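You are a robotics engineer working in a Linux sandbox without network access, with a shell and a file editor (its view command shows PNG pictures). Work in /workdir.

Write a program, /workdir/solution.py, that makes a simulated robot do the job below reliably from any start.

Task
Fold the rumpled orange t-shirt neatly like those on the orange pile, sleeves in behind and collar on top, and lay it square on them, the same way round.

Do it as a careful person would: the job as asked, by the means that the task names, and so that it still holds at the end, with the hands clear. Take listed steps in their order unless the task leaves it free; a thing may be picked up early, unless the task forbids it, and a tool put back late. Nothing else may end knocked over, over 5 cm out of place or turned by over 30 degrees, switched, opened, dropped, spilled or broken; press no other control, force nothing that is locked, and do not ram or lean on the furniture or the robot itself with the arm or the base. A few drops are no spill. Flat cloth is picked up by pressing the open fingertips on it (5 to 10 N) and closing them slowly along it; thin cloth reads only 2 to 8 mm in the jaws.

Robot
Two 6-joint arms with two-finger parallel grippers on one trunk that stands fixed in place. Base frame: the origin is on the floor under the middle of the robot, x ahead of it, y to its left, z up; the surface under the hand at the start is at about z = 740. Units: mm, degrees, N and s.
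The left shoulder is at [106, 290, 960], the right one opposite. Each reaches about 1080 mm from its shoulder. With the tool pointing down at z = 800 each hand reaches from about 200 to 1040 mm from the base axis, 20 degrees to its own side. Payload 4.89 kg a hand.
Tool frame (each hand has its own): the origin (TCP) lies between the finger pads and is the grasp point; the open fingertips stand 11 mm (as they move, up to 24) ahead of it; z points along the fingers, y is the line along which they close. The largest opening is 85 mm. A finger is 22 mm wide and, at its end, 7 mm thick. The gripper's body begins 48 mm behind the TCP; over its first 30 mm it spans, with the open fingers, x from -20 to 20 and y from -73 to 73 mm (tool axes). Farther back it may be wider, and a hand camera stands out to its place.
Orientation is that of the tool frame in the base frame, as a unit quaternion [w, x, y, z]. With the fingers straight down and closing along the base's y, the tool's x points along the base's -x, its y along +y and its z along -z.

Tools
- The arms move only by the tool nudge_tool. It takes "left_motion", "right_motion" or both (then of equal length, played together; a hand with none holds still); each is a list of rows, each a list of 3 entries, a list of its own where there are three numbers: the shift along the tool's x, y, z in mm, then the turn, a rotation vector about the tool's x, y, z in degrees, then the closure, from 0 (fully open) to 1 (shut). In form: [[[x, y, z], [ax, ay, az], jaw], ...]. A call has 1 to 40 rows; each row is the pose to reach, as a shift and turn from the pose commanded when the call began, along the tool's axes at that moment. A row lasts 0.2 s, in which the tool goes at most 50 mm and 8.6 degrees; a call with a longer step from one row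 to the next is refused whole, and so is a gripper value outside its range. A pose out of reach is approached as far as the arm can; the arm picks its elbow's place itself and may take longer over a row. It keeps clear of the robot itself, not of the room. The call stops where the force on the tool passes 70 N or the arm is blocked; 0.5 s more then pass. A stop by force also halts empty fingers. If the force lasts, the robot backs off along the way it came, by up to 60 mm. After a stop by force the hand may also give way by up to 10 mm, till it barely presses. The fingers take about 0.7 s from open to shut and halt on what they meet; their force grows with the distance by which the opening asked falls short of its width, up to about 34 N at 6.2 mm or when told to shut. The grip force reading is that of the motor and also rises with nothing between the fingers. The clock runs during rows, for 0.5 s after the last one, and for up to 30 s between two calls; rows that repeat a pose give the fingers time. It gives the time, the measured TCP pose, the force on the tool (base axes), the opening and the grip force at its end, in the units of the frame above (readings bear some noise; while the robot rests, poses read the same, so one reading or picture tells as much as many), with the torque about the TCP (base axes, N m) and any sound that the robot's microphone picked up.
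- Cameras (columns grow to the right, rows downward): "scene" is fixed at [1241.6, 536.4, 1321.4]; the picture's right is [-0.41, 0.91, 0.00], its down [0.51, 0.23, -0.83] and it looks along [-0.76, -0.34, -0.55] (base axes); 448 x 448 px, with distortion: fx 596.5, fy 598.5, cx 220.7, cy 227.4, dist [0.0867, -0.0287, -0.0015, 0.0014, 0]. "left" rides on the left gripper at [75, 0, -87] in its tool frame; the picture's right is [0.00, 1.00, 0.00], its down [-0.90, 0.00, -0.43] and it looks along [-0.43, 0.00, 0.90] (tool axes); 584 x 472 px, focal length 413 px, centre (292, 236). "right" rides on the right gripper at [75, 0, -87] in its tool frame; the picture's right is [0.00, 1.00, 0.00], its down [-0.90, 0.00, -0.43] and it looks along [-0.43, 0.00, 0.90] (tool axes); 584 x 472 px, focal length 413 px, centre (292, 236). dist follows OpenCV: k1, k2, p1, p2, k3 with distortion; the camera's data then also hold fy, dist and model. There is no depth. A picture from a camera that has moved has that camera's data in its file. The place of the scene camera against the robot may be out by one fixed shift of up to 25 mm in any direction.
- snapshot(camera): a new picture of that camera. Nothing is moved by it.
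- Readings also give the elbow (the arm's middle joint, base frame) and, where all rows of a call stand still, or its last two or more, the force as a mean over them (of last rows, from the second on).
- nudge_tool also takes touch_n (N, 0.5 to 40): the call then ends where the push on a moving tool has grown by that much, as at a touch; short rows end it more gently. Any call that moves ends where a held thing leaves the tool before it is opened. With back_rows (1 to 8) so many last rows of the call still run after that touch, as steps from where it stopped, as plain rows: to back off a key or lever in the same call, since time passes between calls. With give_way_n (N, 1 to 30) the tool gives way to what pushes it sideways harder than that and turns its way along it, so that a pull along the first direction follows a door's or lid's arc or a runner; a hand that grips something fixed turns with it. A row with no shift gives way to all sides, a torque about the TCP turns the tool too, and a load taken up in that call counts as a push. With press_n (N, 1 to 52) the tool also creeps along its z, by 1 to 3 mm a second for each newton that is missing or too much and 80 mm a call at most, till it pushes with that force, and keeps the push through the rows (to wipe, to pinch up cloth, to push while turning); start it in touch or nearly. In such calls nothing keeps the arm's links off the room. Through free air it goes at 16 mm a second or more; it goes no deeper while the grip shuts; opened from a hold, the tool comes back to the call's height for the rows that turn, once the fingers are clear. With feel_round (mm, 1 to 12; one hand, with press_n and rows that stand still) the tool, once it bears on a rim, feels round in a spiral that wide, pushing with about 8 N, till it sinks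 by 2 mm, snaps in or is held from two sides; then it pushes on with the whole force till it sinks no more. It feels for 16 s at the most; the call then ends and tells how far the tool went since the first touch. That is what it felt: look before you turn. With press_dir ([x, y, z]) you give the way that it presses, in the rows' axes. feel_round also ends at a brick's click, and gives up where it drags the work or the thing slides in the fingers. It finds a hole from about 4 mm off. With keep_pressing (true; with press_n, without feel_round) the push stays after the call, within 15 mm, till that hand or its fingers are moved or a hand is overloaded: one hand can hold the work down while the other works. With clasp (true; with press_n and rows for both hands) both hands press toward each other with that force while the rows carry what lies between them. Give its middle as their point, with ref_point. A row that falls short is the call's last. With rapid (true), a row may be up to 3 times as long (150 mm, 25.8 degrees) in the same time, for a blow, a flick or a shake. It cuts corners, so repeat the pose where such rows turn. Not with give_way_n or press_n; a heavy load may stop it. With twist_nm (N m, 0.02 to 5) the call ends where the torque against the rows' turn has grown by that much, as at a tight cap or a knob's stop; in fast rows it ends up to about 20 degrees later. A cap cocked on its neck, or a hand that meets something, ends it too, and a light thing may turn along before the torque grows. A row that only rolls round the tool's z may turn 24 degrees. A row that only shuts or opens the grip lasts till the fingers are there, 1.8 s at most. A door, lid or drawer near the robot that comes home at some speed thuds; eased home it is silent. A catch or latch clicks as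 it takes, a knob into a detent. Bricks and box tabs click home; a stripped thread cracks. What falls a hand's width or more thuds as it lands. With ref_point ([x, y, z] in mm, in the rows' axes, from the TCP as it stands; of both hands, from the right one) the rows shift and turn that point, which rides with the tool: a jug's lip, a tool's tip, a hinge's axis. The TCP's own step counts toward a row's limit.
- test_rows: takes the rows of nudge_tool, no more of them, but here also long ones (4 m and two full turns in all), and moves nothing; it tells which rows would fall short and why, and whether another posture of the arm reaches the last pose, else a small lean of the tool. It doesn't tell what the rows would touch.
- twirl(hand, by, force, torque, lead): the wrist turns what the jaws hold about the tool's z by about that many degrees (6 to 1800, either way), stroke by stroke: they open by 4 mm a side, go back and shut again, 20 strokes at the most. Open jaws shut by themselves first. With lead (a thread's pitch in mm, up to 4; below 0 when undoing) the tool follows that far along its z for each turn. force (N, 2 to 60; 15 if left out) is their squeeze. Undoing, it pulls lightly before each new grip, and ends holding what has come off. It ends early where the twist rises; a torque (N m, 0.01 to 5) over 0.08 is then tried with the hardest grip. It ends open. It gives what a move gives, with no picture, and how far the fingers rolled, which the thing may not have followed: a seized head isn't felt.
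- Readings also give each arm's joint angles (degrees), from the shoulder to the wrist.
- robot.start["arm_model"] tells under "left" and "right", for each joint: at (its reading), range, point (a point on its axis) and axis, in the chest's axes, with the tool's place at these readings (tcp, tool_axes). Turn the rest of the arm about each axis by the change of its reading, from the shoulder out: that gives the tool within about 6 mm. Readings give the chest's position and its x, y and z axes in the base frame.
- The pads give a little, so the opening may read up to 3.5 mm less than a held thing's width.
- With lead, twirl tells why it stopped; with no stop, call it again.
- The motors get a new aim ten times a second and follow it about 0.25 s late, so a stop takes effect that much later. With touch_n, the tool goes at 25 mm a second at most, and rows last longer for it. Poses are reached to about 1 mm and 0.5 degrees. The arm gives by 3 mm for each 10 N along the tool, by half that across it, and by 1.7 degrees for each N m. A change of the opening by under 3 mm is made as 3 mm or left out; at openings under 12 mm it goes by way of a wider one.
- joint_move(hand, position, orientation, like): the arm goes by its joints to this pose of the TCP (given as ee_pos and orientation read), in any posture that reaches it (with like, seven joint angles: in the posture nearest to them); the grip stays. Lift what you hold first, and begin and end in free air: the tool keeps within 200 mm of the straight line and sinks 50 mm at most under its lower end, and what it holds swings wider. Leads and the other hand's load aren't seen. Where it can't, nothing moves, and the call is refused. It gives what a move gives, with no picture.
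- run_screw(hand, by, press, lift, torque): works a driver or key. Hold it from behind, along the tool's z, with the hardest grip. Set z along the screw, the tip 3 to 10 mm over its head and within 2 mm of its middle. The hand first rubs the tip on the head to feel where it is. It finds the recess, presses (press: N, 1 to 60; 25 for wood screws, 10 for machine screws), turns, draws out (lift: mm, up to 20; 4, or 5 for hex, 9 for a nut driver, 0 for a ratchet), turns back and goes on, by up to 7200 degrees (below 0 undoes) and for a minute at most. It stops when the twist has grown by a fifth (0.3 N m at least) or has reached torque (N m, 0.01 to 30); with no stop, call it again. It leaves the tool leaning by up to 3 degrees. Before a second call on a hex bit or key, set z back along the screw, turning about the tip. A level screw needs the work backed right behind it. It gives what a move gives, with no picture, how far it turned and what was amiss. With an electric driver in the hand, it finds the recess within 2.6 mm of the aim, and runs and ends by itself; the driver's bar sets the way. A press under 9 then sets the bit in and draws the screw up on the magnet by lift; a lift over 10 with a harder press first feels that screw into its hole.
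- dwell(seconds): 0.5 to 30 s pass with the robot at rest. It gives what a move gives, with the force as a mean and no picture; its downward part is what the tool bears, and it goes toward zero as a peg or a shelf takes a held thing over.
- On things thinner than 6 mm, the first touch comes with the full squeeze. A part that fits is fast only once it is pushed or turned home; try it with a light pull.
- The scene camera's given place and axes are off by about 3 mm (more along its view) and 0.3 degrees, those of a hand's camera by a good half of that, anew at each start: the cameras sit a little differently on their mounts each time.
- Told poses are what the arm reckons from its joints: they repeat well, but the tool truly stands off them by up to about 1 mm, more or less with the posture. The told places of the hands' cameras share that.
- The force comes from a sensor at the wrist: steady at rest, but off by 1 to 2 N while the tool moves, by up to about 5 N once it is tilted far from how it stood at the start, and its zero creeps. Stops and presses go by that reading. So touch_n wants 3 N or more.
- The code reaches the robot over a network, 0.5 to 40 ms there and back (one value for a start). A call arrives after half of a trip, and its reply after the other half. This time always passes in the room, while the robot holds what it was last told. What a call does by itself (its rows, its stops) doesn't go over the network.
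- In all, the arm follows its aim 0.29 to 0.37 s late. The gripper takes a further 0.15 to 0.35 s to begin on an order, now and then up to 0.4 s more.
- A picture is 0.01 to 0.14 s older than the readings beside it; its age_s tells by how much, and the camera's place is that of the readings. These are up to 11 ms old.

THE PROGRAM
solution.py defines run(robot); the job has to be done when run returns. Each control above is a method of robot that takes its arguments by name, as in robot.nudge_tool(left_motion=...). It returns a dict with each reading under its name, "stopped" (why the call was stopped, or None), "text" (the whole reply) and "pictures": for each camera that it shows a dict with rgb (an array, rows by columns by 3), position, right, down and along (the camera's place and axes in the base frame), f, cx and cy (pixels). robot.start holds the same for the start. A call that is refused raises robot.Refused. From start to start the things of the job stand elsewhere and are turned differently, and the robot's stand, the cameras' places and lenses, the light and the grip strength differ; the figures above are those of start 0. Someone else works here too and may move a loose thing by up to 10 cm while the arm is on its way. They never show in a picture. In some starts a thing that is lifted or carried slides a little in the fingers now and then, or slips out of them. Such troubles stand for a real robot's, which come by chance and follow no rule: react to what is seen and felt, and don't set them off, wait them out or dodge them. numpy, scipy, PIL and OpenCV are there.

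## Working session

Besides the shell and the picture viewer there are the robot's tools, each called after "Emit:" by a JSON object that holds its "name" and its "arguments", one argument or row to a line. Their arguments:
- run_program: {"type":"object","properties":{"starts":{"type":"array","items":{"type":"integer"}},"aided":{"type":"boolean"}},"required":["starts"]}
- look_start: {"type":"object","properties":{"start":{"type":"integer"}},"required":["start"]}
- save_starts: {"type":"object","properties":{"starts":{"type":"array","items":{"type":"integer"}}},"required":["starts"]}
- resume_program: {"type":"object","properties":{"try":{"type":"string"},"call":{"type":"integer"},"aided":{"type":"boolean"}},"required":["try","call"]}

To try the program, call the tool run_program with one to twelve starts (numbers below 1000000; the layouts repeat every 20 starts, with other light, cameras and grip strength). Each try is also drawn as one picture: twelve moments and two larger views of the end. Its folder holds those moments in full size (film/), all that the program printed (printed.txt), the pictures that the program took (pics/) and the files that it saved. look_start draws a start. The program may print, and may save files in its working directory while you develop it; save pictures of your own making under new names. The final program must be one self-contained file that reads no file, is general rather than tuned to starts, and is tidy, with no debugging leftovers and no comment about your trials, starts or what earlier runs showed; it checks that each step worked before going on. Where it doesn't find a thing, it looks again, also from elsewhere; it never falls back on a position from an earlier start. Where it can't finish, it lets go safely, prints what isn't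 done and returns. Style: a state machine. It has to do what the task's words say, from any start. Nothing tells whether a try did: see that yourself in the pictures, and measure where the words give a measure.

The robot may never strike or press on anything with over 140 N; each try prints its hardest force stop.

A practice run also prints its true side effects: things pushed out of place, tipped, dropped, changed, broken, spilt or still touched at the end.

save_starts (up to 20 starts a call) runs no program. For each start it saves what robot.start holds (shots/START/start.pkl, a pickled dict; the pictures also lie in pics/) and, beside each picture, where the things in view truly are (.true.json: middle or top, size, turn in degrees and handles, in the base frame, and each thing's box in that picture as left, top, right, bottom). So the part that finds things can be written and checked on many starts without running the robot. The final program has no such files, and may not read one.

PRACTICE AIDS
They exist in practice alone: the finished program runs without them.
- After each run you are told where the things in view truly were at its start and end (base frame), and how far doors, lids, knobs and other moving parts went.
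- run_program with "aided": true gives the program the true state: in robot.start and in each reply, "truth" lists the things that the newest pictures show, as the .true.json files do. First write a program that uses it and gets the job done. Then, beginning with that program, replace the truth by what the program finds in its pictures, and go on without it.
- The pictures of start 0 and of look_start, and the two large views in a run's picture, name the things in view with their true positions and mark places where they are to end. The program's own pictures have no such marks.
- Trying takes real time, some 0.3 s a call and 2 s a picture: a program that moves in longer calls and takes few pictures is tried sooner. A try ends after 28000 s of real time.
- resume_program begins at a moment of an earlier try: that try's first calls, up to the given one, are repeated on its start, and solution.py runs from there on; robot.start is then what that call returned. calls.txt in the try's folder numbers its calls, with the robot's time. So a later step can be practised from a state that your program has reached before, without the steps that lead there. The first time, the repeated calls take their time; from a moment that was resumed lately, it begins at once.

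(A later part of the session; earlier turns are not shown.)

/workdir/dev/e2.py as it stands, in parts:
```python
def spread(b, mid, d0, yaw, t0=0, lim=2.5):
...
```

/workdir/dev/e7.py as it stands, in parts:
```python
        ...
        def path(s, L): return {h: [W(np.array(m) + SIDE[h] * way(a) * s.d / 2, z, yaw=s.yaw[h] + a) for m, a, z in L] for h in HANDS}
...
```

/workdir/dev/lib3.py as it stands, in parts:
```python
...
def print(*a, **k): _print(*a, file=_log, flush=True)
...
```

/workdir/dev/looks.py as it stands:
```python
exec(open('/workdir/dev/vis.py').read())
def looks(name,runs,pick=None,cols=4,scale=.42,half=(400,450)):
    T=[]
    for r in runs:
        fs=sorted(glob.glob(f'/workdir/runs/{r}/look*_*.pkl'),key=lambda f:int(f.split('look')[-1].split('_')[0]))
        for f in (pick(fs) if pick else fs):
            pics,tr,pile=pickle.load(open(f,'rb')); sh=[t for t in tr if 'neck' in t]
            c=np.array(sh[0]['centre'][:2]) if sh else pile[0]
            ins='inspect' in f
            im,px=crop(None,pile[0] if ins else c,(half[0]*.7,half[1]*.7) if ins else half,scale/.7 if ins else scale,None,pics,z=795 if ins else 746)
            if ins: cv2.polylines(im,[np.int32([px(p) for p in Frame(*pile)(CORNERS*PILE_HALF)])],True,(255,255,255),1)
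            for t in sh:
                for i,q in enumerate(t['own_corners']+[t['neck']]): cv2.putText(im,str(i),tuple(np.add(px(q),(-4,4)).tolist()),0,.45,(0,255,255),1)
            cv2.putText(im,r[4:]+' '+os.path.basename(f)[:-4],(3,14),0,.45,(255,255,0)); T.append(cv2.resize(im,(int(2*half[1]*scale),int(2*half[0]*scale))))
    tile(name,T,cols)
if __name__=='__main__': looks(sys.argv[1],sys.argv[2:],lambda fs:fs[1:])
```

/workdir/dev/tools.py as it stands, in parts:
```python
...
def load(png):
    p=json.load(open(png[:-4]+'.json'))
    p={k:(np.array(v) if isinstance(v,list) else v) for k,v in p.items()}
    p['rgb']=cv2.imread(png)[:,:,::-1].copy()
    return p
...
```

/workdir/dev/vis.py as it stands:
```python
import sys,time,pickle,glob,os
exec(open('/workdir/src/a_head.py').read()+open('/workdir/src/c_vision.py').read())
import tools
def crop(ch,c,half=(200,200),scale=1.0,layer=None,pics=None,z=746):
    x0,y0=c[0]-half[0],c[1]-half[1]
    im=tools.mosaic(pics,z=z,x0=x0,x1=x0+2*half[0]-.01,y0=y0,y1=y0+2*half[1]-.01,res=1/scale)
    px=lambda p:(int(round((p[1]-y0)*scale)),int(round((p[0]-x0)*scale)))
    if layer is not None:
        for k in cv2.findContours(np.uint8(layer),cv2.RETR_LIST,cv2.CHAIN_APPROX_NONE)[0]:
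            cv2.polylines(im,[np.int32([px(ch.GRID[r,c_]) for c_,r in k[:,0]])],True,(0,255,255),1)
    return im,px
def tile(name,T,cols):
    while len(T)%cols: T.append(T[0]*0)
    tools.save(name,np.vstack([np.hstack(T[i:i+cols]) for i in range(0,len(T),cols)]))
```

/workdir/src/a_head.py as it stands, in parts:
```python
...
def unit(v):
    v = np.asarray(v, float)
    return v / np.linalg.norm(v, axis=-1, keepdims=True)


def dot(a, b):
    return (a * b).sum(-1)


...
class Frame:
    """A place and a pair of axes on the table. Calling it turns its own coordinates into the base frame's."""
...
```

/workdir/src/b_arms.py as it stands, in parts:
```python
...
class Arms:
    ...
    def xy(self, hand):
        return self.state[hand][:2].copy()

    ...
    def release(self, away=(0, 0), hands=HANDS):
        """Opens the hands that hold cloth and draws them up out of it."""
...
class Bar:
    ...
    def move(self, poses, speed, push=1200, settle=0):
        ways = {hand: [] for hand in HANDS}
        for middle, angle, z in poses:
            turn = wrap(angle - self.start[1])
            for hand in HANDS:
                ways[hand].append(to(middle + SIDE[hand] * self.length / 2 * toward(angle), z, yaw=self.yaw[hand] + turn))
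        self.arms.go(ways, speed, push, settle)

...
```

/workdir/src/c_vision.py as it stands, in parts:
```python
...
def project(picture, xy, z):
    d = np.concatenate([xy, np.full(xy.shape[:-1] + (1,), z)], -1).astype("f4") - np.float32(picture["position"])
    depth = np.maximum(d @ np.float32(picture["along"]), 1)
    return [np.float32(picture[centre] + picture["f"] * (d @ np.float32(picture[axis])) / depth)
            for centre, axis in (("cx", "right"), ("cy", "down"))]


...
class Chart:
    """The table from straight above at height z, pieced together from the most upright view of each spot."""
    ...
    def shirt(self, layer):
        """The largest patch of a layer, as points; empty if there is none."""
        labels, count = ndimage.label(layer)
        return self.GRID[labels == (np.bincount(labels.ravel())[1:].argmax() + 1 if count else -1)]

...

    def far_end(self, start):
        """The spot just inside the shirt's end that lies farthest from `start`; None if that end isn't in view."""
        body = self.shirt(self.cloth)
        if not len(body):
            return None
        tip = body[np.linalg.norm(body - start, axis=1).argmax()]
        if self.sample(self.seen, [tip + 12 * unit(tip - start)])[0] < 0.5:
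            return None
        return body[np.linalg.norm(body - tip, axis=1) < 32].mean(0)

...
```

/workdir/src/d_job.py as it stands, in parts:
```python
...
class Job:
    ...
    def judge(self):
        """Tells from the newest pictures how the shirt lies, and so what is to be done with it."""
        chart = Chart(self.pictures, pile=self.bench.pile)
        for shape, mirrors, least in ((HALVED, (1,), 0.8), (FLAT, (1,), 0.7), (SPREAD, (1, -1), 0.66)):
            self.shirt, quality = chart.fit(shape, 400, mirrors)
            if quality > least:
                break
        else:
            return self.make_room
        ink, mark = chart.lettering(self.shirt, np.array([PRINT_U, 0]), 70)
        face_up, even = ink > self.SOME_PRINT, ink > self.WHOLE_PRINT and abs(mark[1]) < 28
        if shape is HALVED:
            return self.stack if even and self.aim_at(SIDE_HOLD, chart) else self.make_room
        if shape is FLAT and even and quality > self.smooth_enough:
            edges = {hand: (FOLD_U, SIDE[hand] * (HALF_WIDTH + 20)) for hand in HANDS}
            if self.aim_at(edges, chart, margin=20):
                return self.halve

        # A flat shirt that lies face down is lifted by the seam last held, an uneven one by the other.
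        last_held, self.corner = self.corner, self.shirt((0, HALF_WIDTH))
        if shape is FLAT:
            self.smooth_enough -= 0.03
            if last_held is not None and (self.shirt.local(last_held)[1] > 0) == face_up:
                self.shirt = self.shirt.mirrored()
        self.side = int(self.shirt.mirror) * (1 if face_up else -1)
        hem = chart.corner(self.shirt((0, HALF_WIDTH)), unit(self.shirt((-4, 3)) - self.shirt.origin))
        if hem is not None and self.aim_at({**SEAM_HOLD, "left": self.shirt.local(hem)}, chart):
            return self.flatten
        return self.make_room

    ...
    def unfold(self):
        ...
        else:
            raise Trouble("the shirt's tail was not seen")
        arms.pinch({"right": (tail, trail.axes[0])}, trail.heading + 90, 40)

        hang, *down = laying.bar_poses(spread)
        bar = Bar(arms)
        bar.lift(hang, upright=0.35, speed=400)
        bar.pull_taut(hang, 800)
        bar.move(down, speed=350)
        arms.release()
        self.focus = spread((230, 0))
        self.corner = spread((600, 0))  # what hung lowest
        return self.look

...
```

View /workdir/pics/l.png

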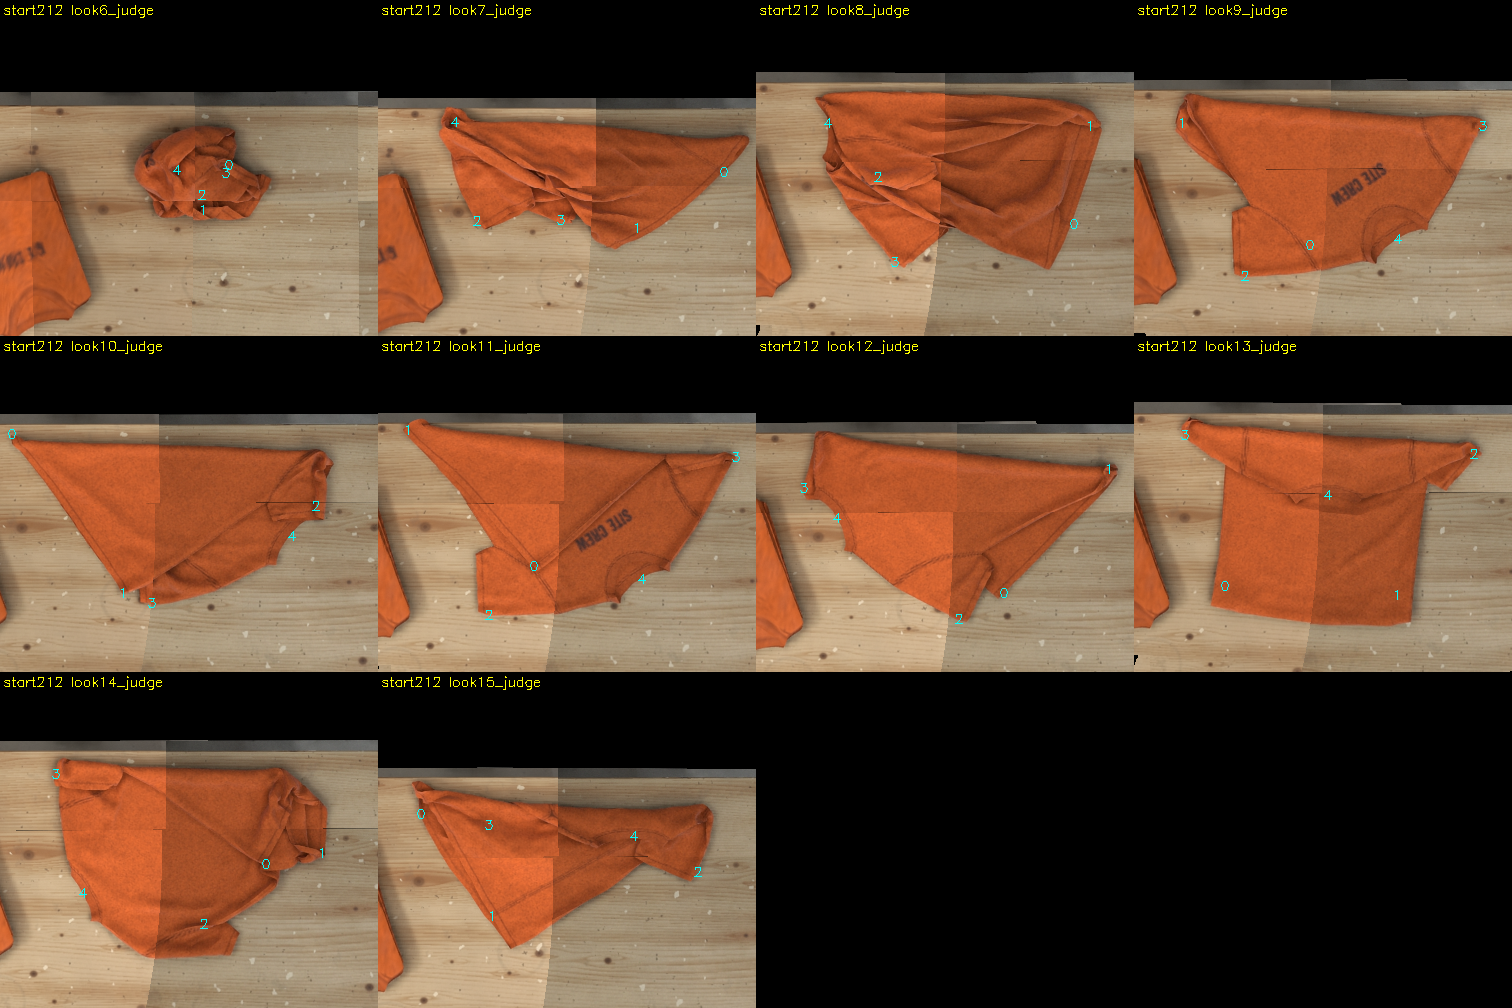

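```bash
cd /workdir/dev; python3 - <<'E'
exec(open('looks.py').read().split("if __name__")[0])
sel={'033_start211':slice(2,10),'033_start202':slice(6,11),'033_start208':slice(4,7),'033_start206':slice(1,4),'033_start216':slice(6,9)}
looks('l',list(sel),lambda fs:fs[sel[fs[0].split('/')[3]]],cols=5,scale=.36)
E
for r in 211 202 208; do grep -E "tips|pinch|pull_taut" ../runs/033_start$r/log.txt | cut -c1-200 | sed -E 's/\[[0-9]+s [0-9]+r\]//; s/, 0, 0\]/]/g' | grep -A3 tips | grep -v "^--" | tail -n +5; echo; done
```

```text
     tips left [[467, 447], [576, 30], [477, 30], [559, 452], [448, 109], [612, 419], [636, 259]] [538. 442.]
#60    pinch  l:[561, 454, 749, 83] w2.9 r:[420, -450, 1100, 0] w85.2
#68    pinch  l:[586, 828, 860, 83] w2.4 r:[634, 98, 760, 0] w4.1
#71    pull_taut 769 l:[830, 616, 1246, 79] w2.4 r:[830, -164, 1246, -4] w4.1
     tips left [[371, 578], [381, -168], [516, -118], [746, 280], [632, -22], [710, 133]] [970. 226.]
#84    pinch  l:[746, 279, 742, 24] w2.9 r:[420, -450, 1100, 0] w85.2
#91    pinch  l:[586, 828, 860, 24] w2.9 r:[586, 145, 743, 0] w4.1
#94    pull_taut 721 l:[830, 604, 1246, 24] w2.9 r:[830, -128, 1246, 0] w4.1
     tips left [[369, 603], [371, -105], [779, 5], [760, 458], [788, 399], [796, 89], [797, 286], [797, 216]] [970. 238.]
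#111    pinch  l:[789, 217, 760, -7] w4.3 r:[420, -450, 1100, 0] w85.2
#118    pinch  l:[586, 828, 860, -7] w4.3 r:[498, 275, 745, 0] w3.1
#121    pull_taut 598 l:[830, 542, 1246, 2] w4.3 r:[830, -66, 1246, 9] w2.4
     tips left [[376, -49], [520, 662], [775, 454], [380, 570], [667, 21], [779, 124], [835, 256], [530, -24]] [970. 238.]
#137    pinch  l:[827, 258, 744, -6] w4.3 r:[420, -450, 1100, 0] w85.2
#144    pinch  l:[586, 828, 860, -6] w4.3 r:[524, 174, 742, 0] w4.3
#146    pull_taut 671 l:[830, 578, 1246, -1] w4.3 r:[830, -102, 1246, 5] w4.1
     tips left [[377, -98], [379, 583], [501, 585], [709, 127], [618, 513], [785, 233], [699, 403], [740, 338]] [970. 238.]
#159    pinch  l:[785, 232, 742, -11] w3.1 r:[420, -450, 1100, 0] w85.2
#166    pinch  l:[586, 828, 860, -11] w3.1 r:[526, 102, 743, 0] w4.1
#169    pull_taut 767 l:[830, 626, 1246, -6] w3.1 r:[830, -150, 1246, 5] w2.4
     tips left [[370, -148], [376, 621], [628, 532], [813, 105], [736, 419], [481, 594], [794, 252]] [ 355.72719566 -159.47121694]
#182    pinch  l:[369, -149, 742, -113] w3.1 r:[420, -598, 1100, 0] w85.2
#189    pinch  l:[586, 828, 860, -111] w2.9 r:[549, 179, 742, 0] w4.1
#193    pull_taut 712 l:[830, 599, 1246, -107] w2.9 r:[830, -123, 1246, 3] w4.1

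     tips left [[567, -6], [630, -97], [759, -114], [791, 111], [661, 111], [602, 58], [698, -120], [792, 47]] [718. 304.]
#119    pinch  l:[663, 103, 748, -72] w4.8 r:[420, -450, 1100, 0] w83.2
#126    pinch  l:[502, 486, 860, -72] w4.0 r:[491, 115, 744, 0] w4.0
#129    pull_taut 409 l:[818, 117, 1246, -70] w4.0 r:[818, -301, 1246, 1] w4.0
     tips left [[360, -307], [591, 128], [425, -254], [356, 126], [520, -136], [321, -256], [465, 150], [609, 35]] [958. -92.]
#142    pinch  l:[609, 36, 744, 21] w4.8 r:[420, -450, 1100, 0] w85.2
#149    pinch  l:[502, 486, 860, 21] w2.4 r:[424, -203, 743, 0] w2.8
#151    pull_taut 708 l:[818, 255, 1246, 27] w2.4 r:[818, -463, 1246, 7] w2.8
     tips left [[362, 236], [351, -461], [672, -442], [642, -168], [338, 104], [463, -470], [532, -469], [596, -461]] [ 958. -104.]
#164    pinch  l:[642, -168, 742, 14] w3.2 r:[420, -618, 1100, 0] w85.2
#171    pinch  l:[502, 486, 860, 14] w2.8 r:[404, -186, 744, 0] w4.4
#174    pull_taut 717 l:[818, 260, 1246, 23] w2.8 r:[818, -468, 1246, 8] w4.4
     tips left [[356, 255], [427, -498], [349, -455], [711, -143], [337, -292], [334, 58], [336, 118], [500, -422], [548, -365]] [ 958. -104.]
#187    pinch  l:[712, -144, 742, 4] w2.8 r:[420, -593, 1100, 0] w85.2
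#194    pinch  l:[502, 486, 860, 4] w1.6 r:[481, -274, 742, 0] w3.2
#197    pull_taut 798 l:[818, 300, 1246, 6] w1.6 r:[818, -508, 1246, 1] w3.2

     tips left [[392, 300], [513, 559], [404, 191], [552, 194], [400, 389], [417, 465], [597, 409], [460, 527], [564, 496]] [502. 116.]
#77    pinch  l:[552, 193, 760, -73] w4.8 r:[420, -450, 1100, 0] w85.1
     tips left [[381, -216], [366, 106], [551, -178], [367, -7], [588, -10], [549, 166], [592, 117]] None
#93    pinch  l:[381, -217, 741, -116] w4.8 r:[420, -666, 1100, 0] w85.1
#101    pinch  l:[502, 766, 860, -108] w2.8 r:[602, 88, 760, 0] w3.2
#105    pull_taut 747 l:[818, 543, 1246, -117] w2.8 r:[818, -215, 1246, -9] w3.2
     tips left [[348, 522], [505, -207], [351, -212], [706, 265], [426, 484], [444, -213], [519, 416]] [958. 164.]
#118    pinch  l:[708, 265, 743, 26] w3.2 r:[420, -450, 1100, 0] w85.1
#126    pinch  l:[502, 766, 860, 26] w2.8 r:[413, 61, 760, 0] w6.0
#129    pull_taut 749 l:[818, 543, 1246, 33] w3.2 r:[818, -215, 1246, 8] w6.4
```

View /workdir/pics/l.png

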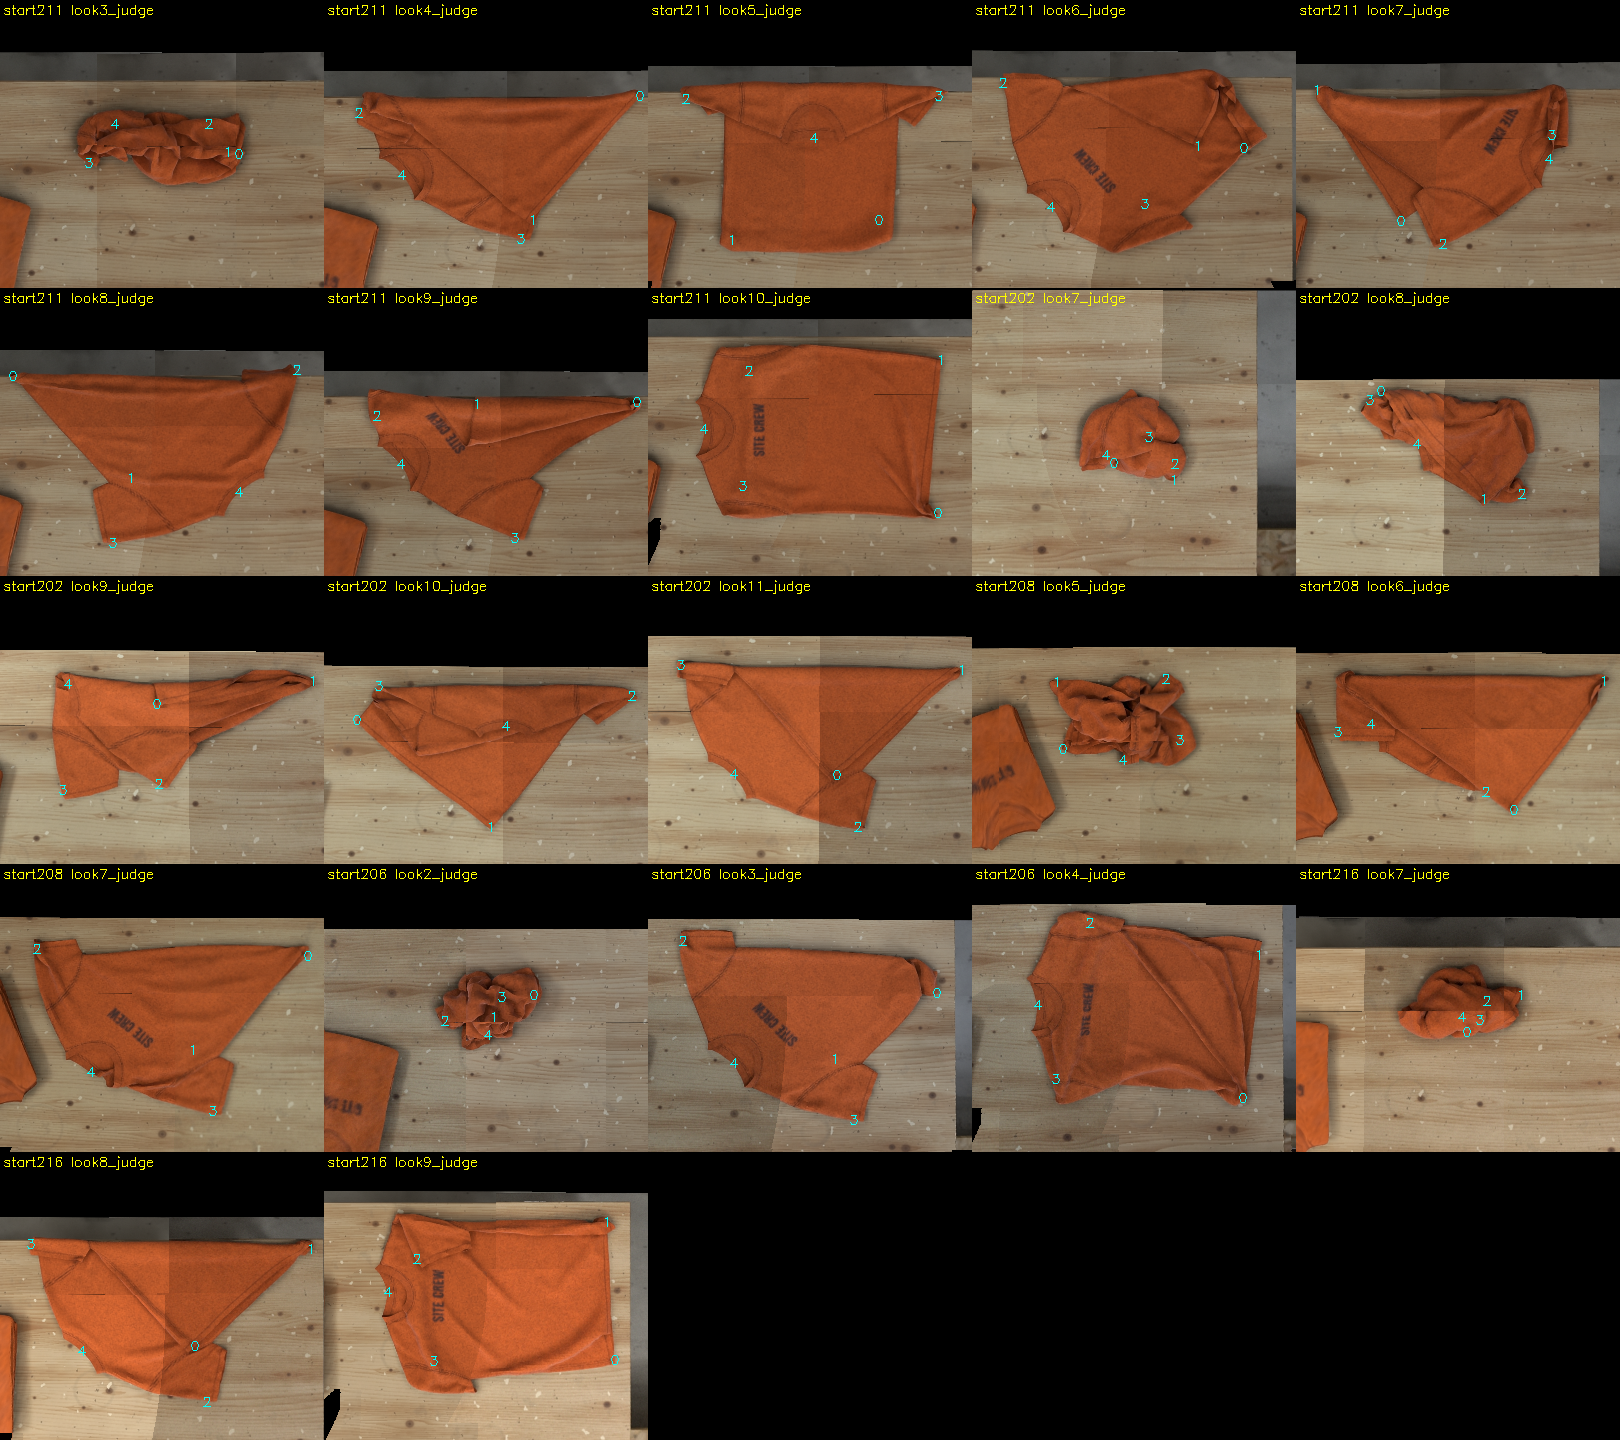

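```bash
cd /workdir/dev; cat tails.py; cat vis.py; ls ../runs/033_start211/pics | head -30 | tr '\n' ' '; ls ../runs/033_start211/pics | wc -l; sed -n 58,70p ../runs/033_start211/calls.txt | cut -c1-150
```

```text
exec(open('/workdir/dev/vis.py').read())
import re
def tails(name,runs,cols=6):
    T=[]
    for r in runs:
        log=open(f'/workdir/runs/{r}/log.txt').read()
        spots=[(int(m[1]),int(m[2]),m[3]) for m in re.finditer(r"pinch  l:\[\d+, -?\d+, 876.*? r:\[(\d+), (-?\d+).*w([\d.]+)",log)]
        fs=sorted(glob.glob(f'/workdir/runs/{r}/pics/*_right.png')); n=lambda f:int(os.path.basename(f)[:3])
        lone=[f for i,f in enumerate(fs) if i and n(f)-n(fs[i-1])>6 and not os.path.exists(f'/workdir/runs/{r}/pics/{n(f)-1:03d}_left.png')]
        for f,(x,y,w) in zip(lone,spots):
            im,px=crop(None,(x,y+90),(140,150),1.0,None,[tools.load(f)])
            cv2.circle(im,px((x,y)),3,(0,255,255),1); cv2.putText(im,f'{r[4:]} w{w}',(3,14),0,.45,(255,255,0)); T.append(im)
    tile(name,T,cols)
if __name__=='__main__': tails(sys.argv[1],sys.argv[2:],5)
import sys,time,pickle,glob,os
exec(open('/workdir/src/a_head.py').read()+open('/workdir/src/c_vision.py').read())
import tools
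def crop(ch,c,half=(200,200),scale=1.0,layer=None,pics=None,z=746):
    x0,y0=c[0]-half[0],c[1]-half[1]
    im=tools.mosaic(pics,z=z,x0=x0,x1=x0+2*half[0]-.01,y0=y0,y1=y0+2*half[1]-.01,res=1/scale)
    px=lambda p:(int(round((p[1]-y0)*scale)),int(round((p[0]-x0)*scale)))
    if layer is not None:
        for k in cv2.findContours(np.uint8(layer),cv2.RETR_LIST,cv2.CHAIN_APPROX_NONE)[0]:
            cv2.polylines(im,[np.int32([px(ch.GRID[r,c_]) for c_,r in k[:,0]])],True,(0,255,255),1)
    return im,px
def tile(name,T,cols):
    while len(T)%cols: T.append(T[0]*0)
    tools.save(name,np.vstack([np.hstack(T[i:i+cols]) for i in range(0,len(T),cols)]))
000_left.json 000_left.png 000_right.json 000_right.png 000_scene.json 000_scene.png 002_left.json 002_left.png 003_right.json 003_right.png 005_left.json 005_left.png 006_right.json 006_right.png 009_left.json 009_left.png 010_right.json 010_right.png 012_left.json 012_left.png 013_right.json 013_right.png 023_right.json 023_right.png 037_left.json 037_left.png 038_right.json 038_right.png 040_left.json 040_left.png 160
58 99.6 s nudge_tool
59 100.8 s nudge_tool
60 104.1 s nudge_tool
61 107.7 s nudge_tool
62 111.3 s nudge_tool
63 113.6 s nudge_tool
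64 113.6 s snapshot
65 115.7 s nudge_tool
66 116.9 s nudge_tool
67 120.1 s nudge_tool
68 122.0 s nudge_tool
69 125.0 s nudge_tool
70 125.9 s nudge_tool
```

```bash
cd /workdir/dev; sed -i 's/pinch  l:\\\[\\d+, -?\\d+, 876/pinch  l:\\[\\d+, -?\\d+, 860/; s/n(f)-n(fs\[i-1\])>6 and/n(f)-n(fs[i-1])>8 and/' tails.py; python3 - <<'E'
exec(open('/workdir/dev/vis.py').read())
import re
T=[]
for r in ('033_start211','033_start212','033_start208','033_start202'):
    log=open(f'/workdir/runs/{r}/log.txt').read()
    spots=[(int(m[1]),int(m[2]),m[3],m[4]) for m in re.finditer(r"pinch  l:\[\d+, -?\d+, 860.*? r:\[(\d+), (-?\d+).*w([\d.]+)\n(?:.*\n){0,3}?.*pull_taut (\d+)",log)]
    fs=sorted(glob.glob(f'/workdir/runs/{r}/pics/*_right.png')); n=lambda f:int(os.path.basename(f)[:3])
    lone=[]
    for f in fs[1:]:
        p=tools.load(f)
        if not os.path.exists(f'/workdir/runs/{r}/pics/{n(f)-1:03d}_left.png'):
            lone.append((f,p))
    first=lone[0][1]['position']
    lone=[(f,p) for f,p in lone if np.linalg.norm(p['position'][:2]-first[:2])<14]
    print(r,len(spots),len(lone))
    for (f,p),(x,y,w,L) in zip(lone,spots):
        im,px=crop(None,(x,y+110),(160,190),.7,None,[p])
        cv2.circle(im,px((x,y)),3,(0,255,255),1); cv2.putText(im,f'{r[9:]} #{n(f)} w{w} L{L}',(3,14),0,.45,(255,255,0)); T.append(im)
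tile('t',T,6)
E
```

```text
033_start211 7 7
033_start212 10 10
033_start208 3 3
033_start202 5 5
```

View /workdir/pics/t.png

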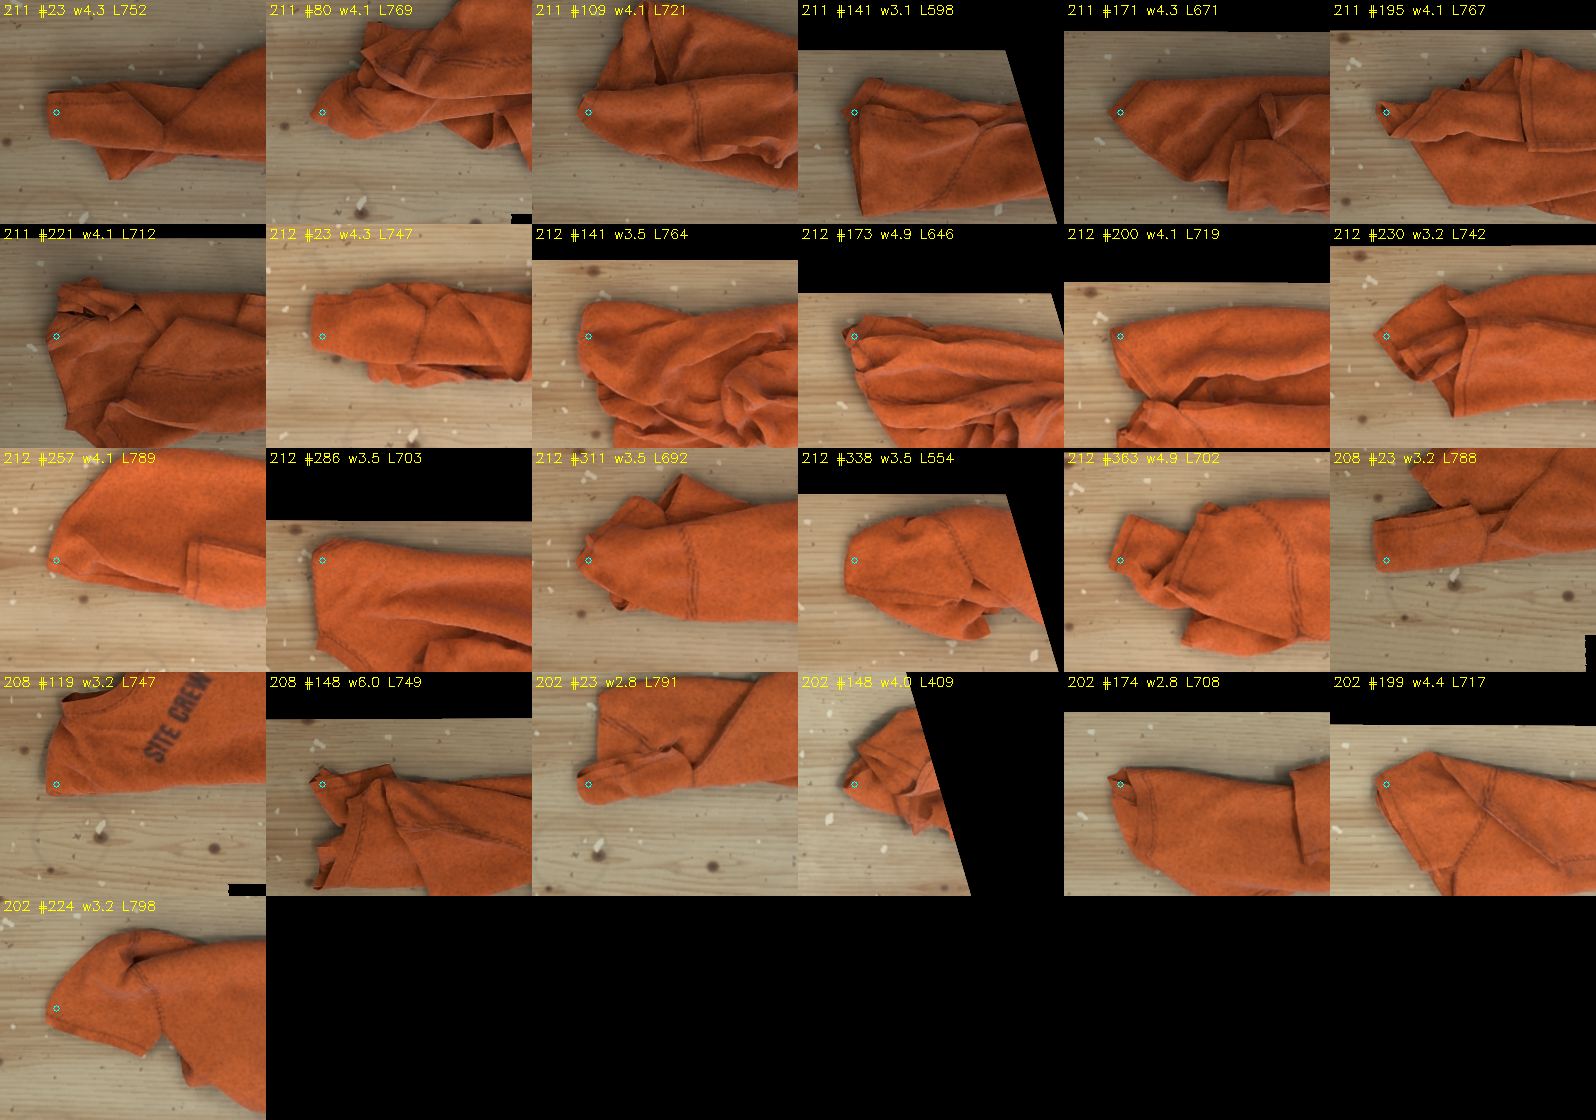

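```bash
cd /workdir/dev; cat > t12.py <<'E'
import pickle,glob,sys,re
exec(''.join(open('/workdir/src/'+f).read() for f in ('a_head.py','b_arms.py','c_vision.py','d_job.py')))
def hem(ch,eps):
    body=ch.shirt(ch.cloth); mask=np.zeros(ch.cloth.shape,'u1'); mask[tuple(np.int32((body-ch.ORIGIN)/ch.CELL).T)]=1
    c=max(cv2.findContours(mask,cv2.RETR_EXTERNAL,cv2.CHAIN_APPROX_NONE)[0],key=len)
    P=ch.ORIGIN+ch.CELL*cv2.approxPolyDP(c,eps/ch.CELL,True)[:,0,::-1]
    a,b=np.roll(P,1,0)-P,np.roll(P,-1,0)-P
    cos=dot(unit(a),unit(b)); L=np.minimum(np.linalg.norm(a,axis=1),np.linalg.norm(b,axis=1))
    sc=L*(1+cos); i=sc.argmax(); return P[i],sc[i],L[i],np.degrees(np.arccos(cos[i]))
for r in ('033_start211','033_start212','033_start202','033_start208','033_start206','033_start216'):
    for f in sorted(glob.glob(f'/workdir/runs/{r}/look*_judge.pkl'),key=lambda f:int(f.split('look')[-1].split('_')[0])):
        pics,tr,pile=pickle.load(open(f,'rb')); t=[t for t in tr if 'neck' in t]
        if not t: continue
        ch=Chart(pics,pile=Frame(*pile)); oc=np.array(t[0]['own_corners'])[:,:2]; o=''
        for eps in (20,30,40):
            p,sc,L,ang=hem(ch,eps); d=np.linalg.norm(oc-p,axis=1); o+=f' | {p.astype(int)} sc{sc:.0f} L{L:.0f} a{ang:.0f} hem{d[:2].min():.0f}'
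        print(r[9:],f.split('/')[-1][:7],t[0]['lies_open'],o)
E
python3 t12.py
```

```text
211 look1_j 0.13  | [718 232] sc66 L106 a112 hem103 | [886 112] sc274 L202 a69 hem157 | [886 112] sc274 L202 a69 hem157
211 look2_j 0.67  | [846 374] sc139 L142 a91 hem187 | [398 656] sc652 L392 a48 hem10 | [398 656] sc652 L392 a48 hem10
211 look3_j 0.23  | [592  40] sc73 L89 a100 hem382 | [512   2] sc77 L89 a98 hem420 | [490 470] sc129 L121 a86 hem76
211 look4_j 0.56  | [348 600] sc701 L424 a49 hem10 | [348 600] sc828 L515 a53 hem10 | [348 600] sc828 L515 a53 hem10
211 look5_j 0.7  | [780  -8] sc209 L227 a95 hem32 | [ 350 -116] sc261 L140 a30 hem445 | [360 622] sc292 L157 a31 hem405
211 look6_j 0.72  | [518 676] sc146 L171 a98 hem73 | [352 -56] sc244 L177 a68 hem576 | [352 -56] sc393 L333 a80 hem576
211 look7_j 0.55  | [ 358 -106] sc538 L335 a53 hem4 | [ 358 -106] sc538 L335 a53 hem4 | [ 358 -106] sc870 L548 a54 hem4
211 look8_j 0.68  | [ 358 -164] sc681 L402 a46 hem4 | [ 358 -164] sc681 L402 a46 hem4 | [ 358 -164] sc675 L402 a47 hem4
211 look9_j 0.5  | [382 630] sc661 L364 a35 hem13 | [382 630] sc661 L364 a35 hem13 | [382 630] sc661 L364 a35 hem13
211 look10_ 0.83  | [422 646] sc327 L338 a92 hem4 | [860 638] sc434 L438 a90 hem11 | [860 638] sc434 L438 a90 hem11
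211 look11_ 0.86  | [378 660] sc487 L474 a88 hem1 | [378 660] sc487 L474 a88 hem1 | [378 660] sc487 L474 a88 hem1
211 look12_ 0.49  | [346 164] sc207 L242 a98 hem249 | [346 164] sc207 L242 a98 hem249 | [346 164] sc207 L242 a98 hem249
212 look1_j 0.13  | [858 108] sc133 L130 a89 hem148 | [858 108] sc206 L173 a79 hem148 | [578 168] sc234 L185 a75 hem9
212 look2_j 0.64  | [410 656] sc676 L397 a45 hem7 | [410 656] sc676 L397 a45 hem7 | [410 656] sc676 L397 a45 hem7
212 look3_j 0.89  | [864 622] sc409 L399 a89 hem6 | [864 622] sc425 L446 a93 hem6 | [864 622] sc425 L446 a93 hem6
212 look4_j 0.51  | [738 372] sc164 L236 a108 hem313 | [738 372] sc164 L236 a108 hem313 | [738 372] sc164 L236 a108 hem313
212 look6_j 0.16  | [488 314] sc108 L100 a86 hem108 | [488 314] sc108 L100 a86 hem108 | [448  -8] sc155 L142 a85 hem196
212 look7_j 0.44  | [390 608] sc363 L221 a50 hem94 | [390 608] sc704 L412 a45 hem94 | [390 608] sc704 L412 a45 hem94
212 look8_j 0.63  | [750 496] sc258 L249 a88 hem115 | [750 496] sc258 L249 a88 hem115 | [378 592] sc463 L384 a78 hem37
212 look9_j 0.6  | [ 382 -122] sc52 L73 a107 hem15 | [400 618] sc394 L281 a66 hem508 | [400 618] sc394 L281 a66 hem508
212 look10_ 0.57  | [ 342 -108] sc730 L453 a52 hem6 | [ 342 -108] sc827 L501 a49 hem6 | [ 342 -108] sc827 L501 a49 hem6
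212 look11_ 0.63  | [396 654] sc428 L307 a67 hem545 | [ 326 -136] sc583 L346 a47 hem10 | [ 326 -136] sc583 L346 a47 hem10
212 look12_ 0.56  | [394 626] sc636 L404 a55 hem19 | [394 626] sc819 L509 a53 hem19 | [394 626] sc819 L509 a53 hem19
212 look13_ 0.67  | [768 -18] sc238 L258 a94 hem54 | [768 -18] sc343 L336 a89 hem54 | [768 -18] sc343 L336 a89 hem54
212 look14_ 0.65  | [558 620] sc67 L108 a112 hem8 | [354 -20] sc453 L368 a77 hem549 | [354 -20] sc453 L368 a77 hem549
212 look15_ 0.44  | [ 324 -100] sc277 L179 a56 hem78 | [ 324 -100] sc391 L233 a47 hem78 | [ 324 -100] sc745 L459 a52 hem78
202 look1_j 0.13  | [ 552 -422] sc99 L99 a90 hem7 | [ 840 -376] sc210 L176 a79 hem155 | [ 552 -422] sc224 L182 a77 hem7
202 look2_j 0.65  | [348 304] sc652 L382 a45 hem9 | [348 304] sc652 L382 a45 hem9 | [348 304] sc643 L382 a47 hem9
202 look3_j 0.86  | [850 258] sc463 L462 a90 hem8 | [850 258] sc463 L462 a90 hem8 | [850 258] sc463 L462 a90 hem8
202 look4_j 0.5  | [824 278] sc154 L220 a107 hem321 | [824 278] sc154 L220 a107 hem321 | [824 278] sc154 L220 a107 hem321
202 look5_j 0.5  | [ 450 -138] sc87 L166 a119 hem9 | [826 278] sc158 L224 a107 hem320 | [826 278] sc158 L224 a107 hem320
202 look6_j 0.16  | [ 778 -140] sc115 L86 a70 hem87 | [776 138] sc273 L204 a70 hem39 | [776 138] sc273 L204 a70 hem39
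202 look7_j 0.16  | [ 778 -140] sc116 L86 a69 hem87 | [776 138] sc276 L205 a70 hem39 | [776 138] sc276 L205 a70 hem39
202 look8_j 0.29  | [ 356 -316] sc128 L107 a79 hem68 | [ 356 -316] sc171 L120 a65 hem68 | [338 118] sc207 L255 a101 hem289
202 look9_j 0.44  | [ 336 -460] sc181 L179 a89 hem283 | [ 336 -460] sc296 L258 a82 hem283 | [366 248] sc675 L360 a29 hem9
202 look10_ 0.48  | [ 724 -138] sc404 L409 a91 hem1 | [ 724 -138] sc404 L409 a91 hem1 | [ 724 -138] sc404 L409 a91 hem1
202 look11_ 0.65  | [380 286] sc645 L382 a46 hem9 | [380 286] sc645 L382 a46 hem9 | [380 286] sc645 L382 a46 hem9
202 look12_ 0.79  | [376 236] sc392 L422 a94 hem6 | [796 272] sc442 L422 a87 hem8 | [796 272] sc442 L422 a87 hem8
202 look13_ 0.86  | [852 244] sc492 L474 a88 hem6 | [852 244] sc492 L474 a88 hem6 | [852 244] sc492 L474 a88 hem6
202 look14_ 0.5  | [352 154] sc181 L240 a104 hem285 | [352 154] sc181 L240 a104 hem285 | [352 154] sc181 L240 a104 hem285
202 look15_ 0.5  | [352 154] sc178 L238 a105 hem285 | [352 154] sc178 L238 a105 hem285 | [352 154] sc178 L238 a105 hem285
208 look1_j 0.13  | [704 106] sc64 L101 a111 hem100 | [826 -26] sc212 L180 a80 hem148 | [542  24] sc227 L182 a76 hem4
208 look2_j 0.65  | [416 578] sc657 L383 a44 hem2 | [416 578] sc657 L383 a44 hem2 | [416 578] sc657 L383 a44 hem2
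208 look3_j 0.86  | [376 588] sc457 L466 a91 hem8 | [842 594] sc467 L466 a90 hem5 | [842 594] sc467 L466 a90 hem5
208 look4_j 0.2  | [420 274] sc50 L46 a84 hem149 | [520 570] sc201 L160 a75 hem143 | [520 570] sc201 L160 a75 hem143
208 look5_j 0.23  | [ 368 -220] sc191 L123 a57 hem15 | [ 368 -220] sc182 L123 a61 hem15 | [ 368 -220] sc223 L190 a80 hem15
208 look6_j 0.54  | [346 534] sc716 L458 a56 hem17 | [346 534] sc716 L458 a56 hem17 | [346 534] sc716 L458 a56 hem17
208 look7_j 0.67  | [370 536] sc423 L265 a53 hem13 | [370 536] sc616 L377 a51 hem13 | [370 536] sc616 L377 a51 hem13
208 look8_j 0.88  | [840 596] sc445 L456 a91 hem20 | [840 596] sc445 L456 a91 hem20 | [840 596] sc445 L456 a91 hem20
208 look9_j 0.5  | [320 182] sc172 L241 a107 hem305 | [320 182] sc172 L241 a107 hem305 | [320 182] sc172 L241 a107 hem305
208 look10_ 0.5  | [322 184] sc172 L243 a107 hem306 | [322 184] sc172 L243 a107 hem306 | [322 184] sc172 L243 a107 hem306
206 look1_j 0.13  | [604 108] sc68 L98 a108 hem103 | [676 -48] sc137 L140 a91 hem140 | [676 -48] sc216 L172 a75 hem140
206 look2_j 0.13  | [386 196] sc77 L84 a94 hem76 | [524 -58] sc87 L72 a78 hem152 | [524 -58] sc82 L116 a107 hem152
206 look3_j 0.67  | [318 -62] sc72 L76 a93 hem553 | [318 -62] sc444 L334 a71 hem553 | [318 -62] sc444 L334 a71 hem553
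206 look4_j 0.78  | [842 594] sc376 L358 a87 hem13 | [398 634] sc434 L446 a92 hem40 | [398 634] sc434 L446 a92 hem40
206 look5_j 0.83  | [784 664] sc473 L463 a89 hem30 | [784 664] sc473 L463 a89 hem30 | [784 664] sc473 L463 a89 hem30
206 look6_j 0.46  | [354 176] sc204 L240 a99 hem273 | [354 176] sc204 L240 a99 hem273 | [354 176] sc204 L240 a99 hem273
216 look1_j 0.13  | [758 122] sc62 L100 a113 hem104 | [900 -16] sc112 L115 a91 hem156 | [606  18] sc178 L165 a85 hem4
216 look2_j 0.62  | [478 562] sc685 L403 a46 hem1 | [478 562] sc695 L403 a44 hem1 | [478 562] sc695 L403 a44 hem1
216 look3_j 0.85  | [920 476] sc432 L436 a91 hem8 | [920 476] sc432 L436 a91 hem8 | [920 476] sc432 L436 a91 hem8
216 look4_j 0.5  | [350 194] sc186 L217 a98 hem307 | [350 194] sc186 L217 a98 hem307 | [350 194] sc316 L307 a88 hem307
216 look5_j 0.5  | [350 194] sc185 L217 a98 hem307 | [350 194] sc185 L217 a98 hem307 | [350 194] sc314 L307 a89 hem307
216 look6_j 0.27  | [ 562 -618] sc121 L114 a87 hem330 | [ 906 -512] sc188 L153 a77 hem47 | [ 906 -512] sc188 L153 a77 hem47
216 look7_j 0.15  | [564  -4] sc118 L100 a80 hem188 | [564  -4] sc118 L100 a80 hem188 | [564  -4] sc287 L188 a58 hem188
216 look8_j 0.63  | [374 620] sc662 L389 a45 hem16 | [374 620] sc662 L389 a45 hem16 | [374 620] sc675 L389 a43 hem16
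216 look9_j 0.78  | [806 606] sc332 L349 a93 hem7 | [404 582] sc375 L403 a94 hem13 | [806 606] sc381 L403 a93 hem7
216 look10_ 0.83  | [852 594] sc456 L448 a89 hem4 | [852 594] sc456 L448 a89 hem4 | [852 594] sc456 L448 a89 hem4
216 look11_ 0.48  | [756 376] sc212 L255 a100 hem272 | [756 376] sc212 L255 a100 hem272 | [756 376] sc212 L255 a100 hem272
```

```bash
cd /workdir/src; python3 - <<'E'
def sub(f,a,b):
    s=open(f).read(); assert s.count(a)==1,(f,a,s.count(a)); open(f,'w').write(s.replace(a,b))
sub('c_vision.py','''    def far_end(self, start):''','''    def hem_corner(self, otherwise):
        """A corner between two edges so long and straight that it must be one of the hem's; else `otherwise`."""
        for contour in cv2.findContours(np.uint8(self.cloth), cv2.RETR_EXTERNAL, cv2.CHAIN_APPROX_NONE)[0]:
            corners = self.ORIGIN + self.CELL * cv2.approxPolyDP(contour, 30 / self.CELL, True)[:, 0, ::-1]
            edges = np.array([np.roll(corners, step, 0) - corners for step in (1, -1)])
            lengths = np.linalg.norm(edges, axis=-1).min(0)
            lengths[dot(*edges) < -0.25 * np.linalg.norm(edges, axis=-1).prod(0)] = 0
            if lengths.max() > 330:
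                return corners[lengths.argmax()]
        return otherwise

    def far_end(self, start):''')
d='d_job.py'
sub(d,'''        else:
            return self.make_room
        ink,''','''        else:
            self.corner = chart.hem_corner(otherwise=self.corner)
            return self.make_room
        ink,''')
sub(d,'''        bar.move(down, speed=350)
        arms.release()
        self.focus = spread((230, 0))
        self.corner = spread((600, 0))  # what hung lowest
''','''        bar.move(down, speed=350)
        self.corner = arms.xy("right")
        arms.release()
        self.focus = spread((230, 0))
''')
E
cd ../dev; python3 - <<'E'
exec(open('looks.py').read().split("if __name__")[0])
sel={'033_start206':slice(4,6),'033_start202':slice(12,14),'033_start216':slice(9,11),'033_start211':slice(10,12)}
looks('l',list(sel),lambda fs:fs[sel[fs[0].split('/')[3]]],cols=4,scale=.46)
E
grep -A3 "judge -> \(halve\|stack\)" ../runs/033_start206/log.txt | cut -c1-200;  grep -B1 -A3 "^#91" ../runs/033_start206/log.txt | cut -c1-200
```

```text
#84 [139s 1151r] judge -> halve l:[420, 450, 1100, 0, 0, 0] w85.2 r:[616, -308, 1260, 0, 0, 0] w85.2
   pile [ 752. -339.] -12.9 []
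   frame [554. 659.] -88 [0.97 0.98] -1
   truth [366, 0] [[8, 204], [3, -209], [574, -194], [536, 155]] [654, -3] [[17, 239], [1, -232], [605, -234], [598, 242]] 0.83 774.0
--
#102 [173s 1417r] judge -> stack l:[420, 450, 1100, 0, 0, 0] w85.2 r:[615, -308, 1260, 0, 0, 0] w85.2
   pile [ 752. -339.] -13.0 []
   frame [403. 570.] -64 [1.01 0.99] -1
   truth [474, 13] [[570, 225], [597, -182], [557, -214], [534, 243]] [666, -4] [[327, 248], [322, -220], [583, -230], [560, 279]] 0.46 774.0
   truth [366, 0] [[8, 204], [3, -209], [574, -194], [536, 155]] [654, -3] [[17, 239], [1, -232], [605, -234], [598, 242]] 0.83 774.0
#91 [158s 1307r]   pinch  l:[763, 359, 743, 2, 0, 0] w4.5 r:[367, 324, 760, 1, 0, 10] w3.6
#92 [162s 1350r]   lift 406 l:[926, -40, 1170, 21, 0, 0] w4.5 r:[559, -212, 1170, 21, 0, 0] w3.6
#94 [167s 1404r]   release  l:[732, 377, 824, 21, 0, 0] w40.5 r:[364, 205, 824, 21, 0, 0] w39.6
#94 [167s 1404r] halve -> look l:[732, 377, 824, 21, 0, 0] w40.5 r:[364, 205, 824, 21, 0, 0] w39.6
```

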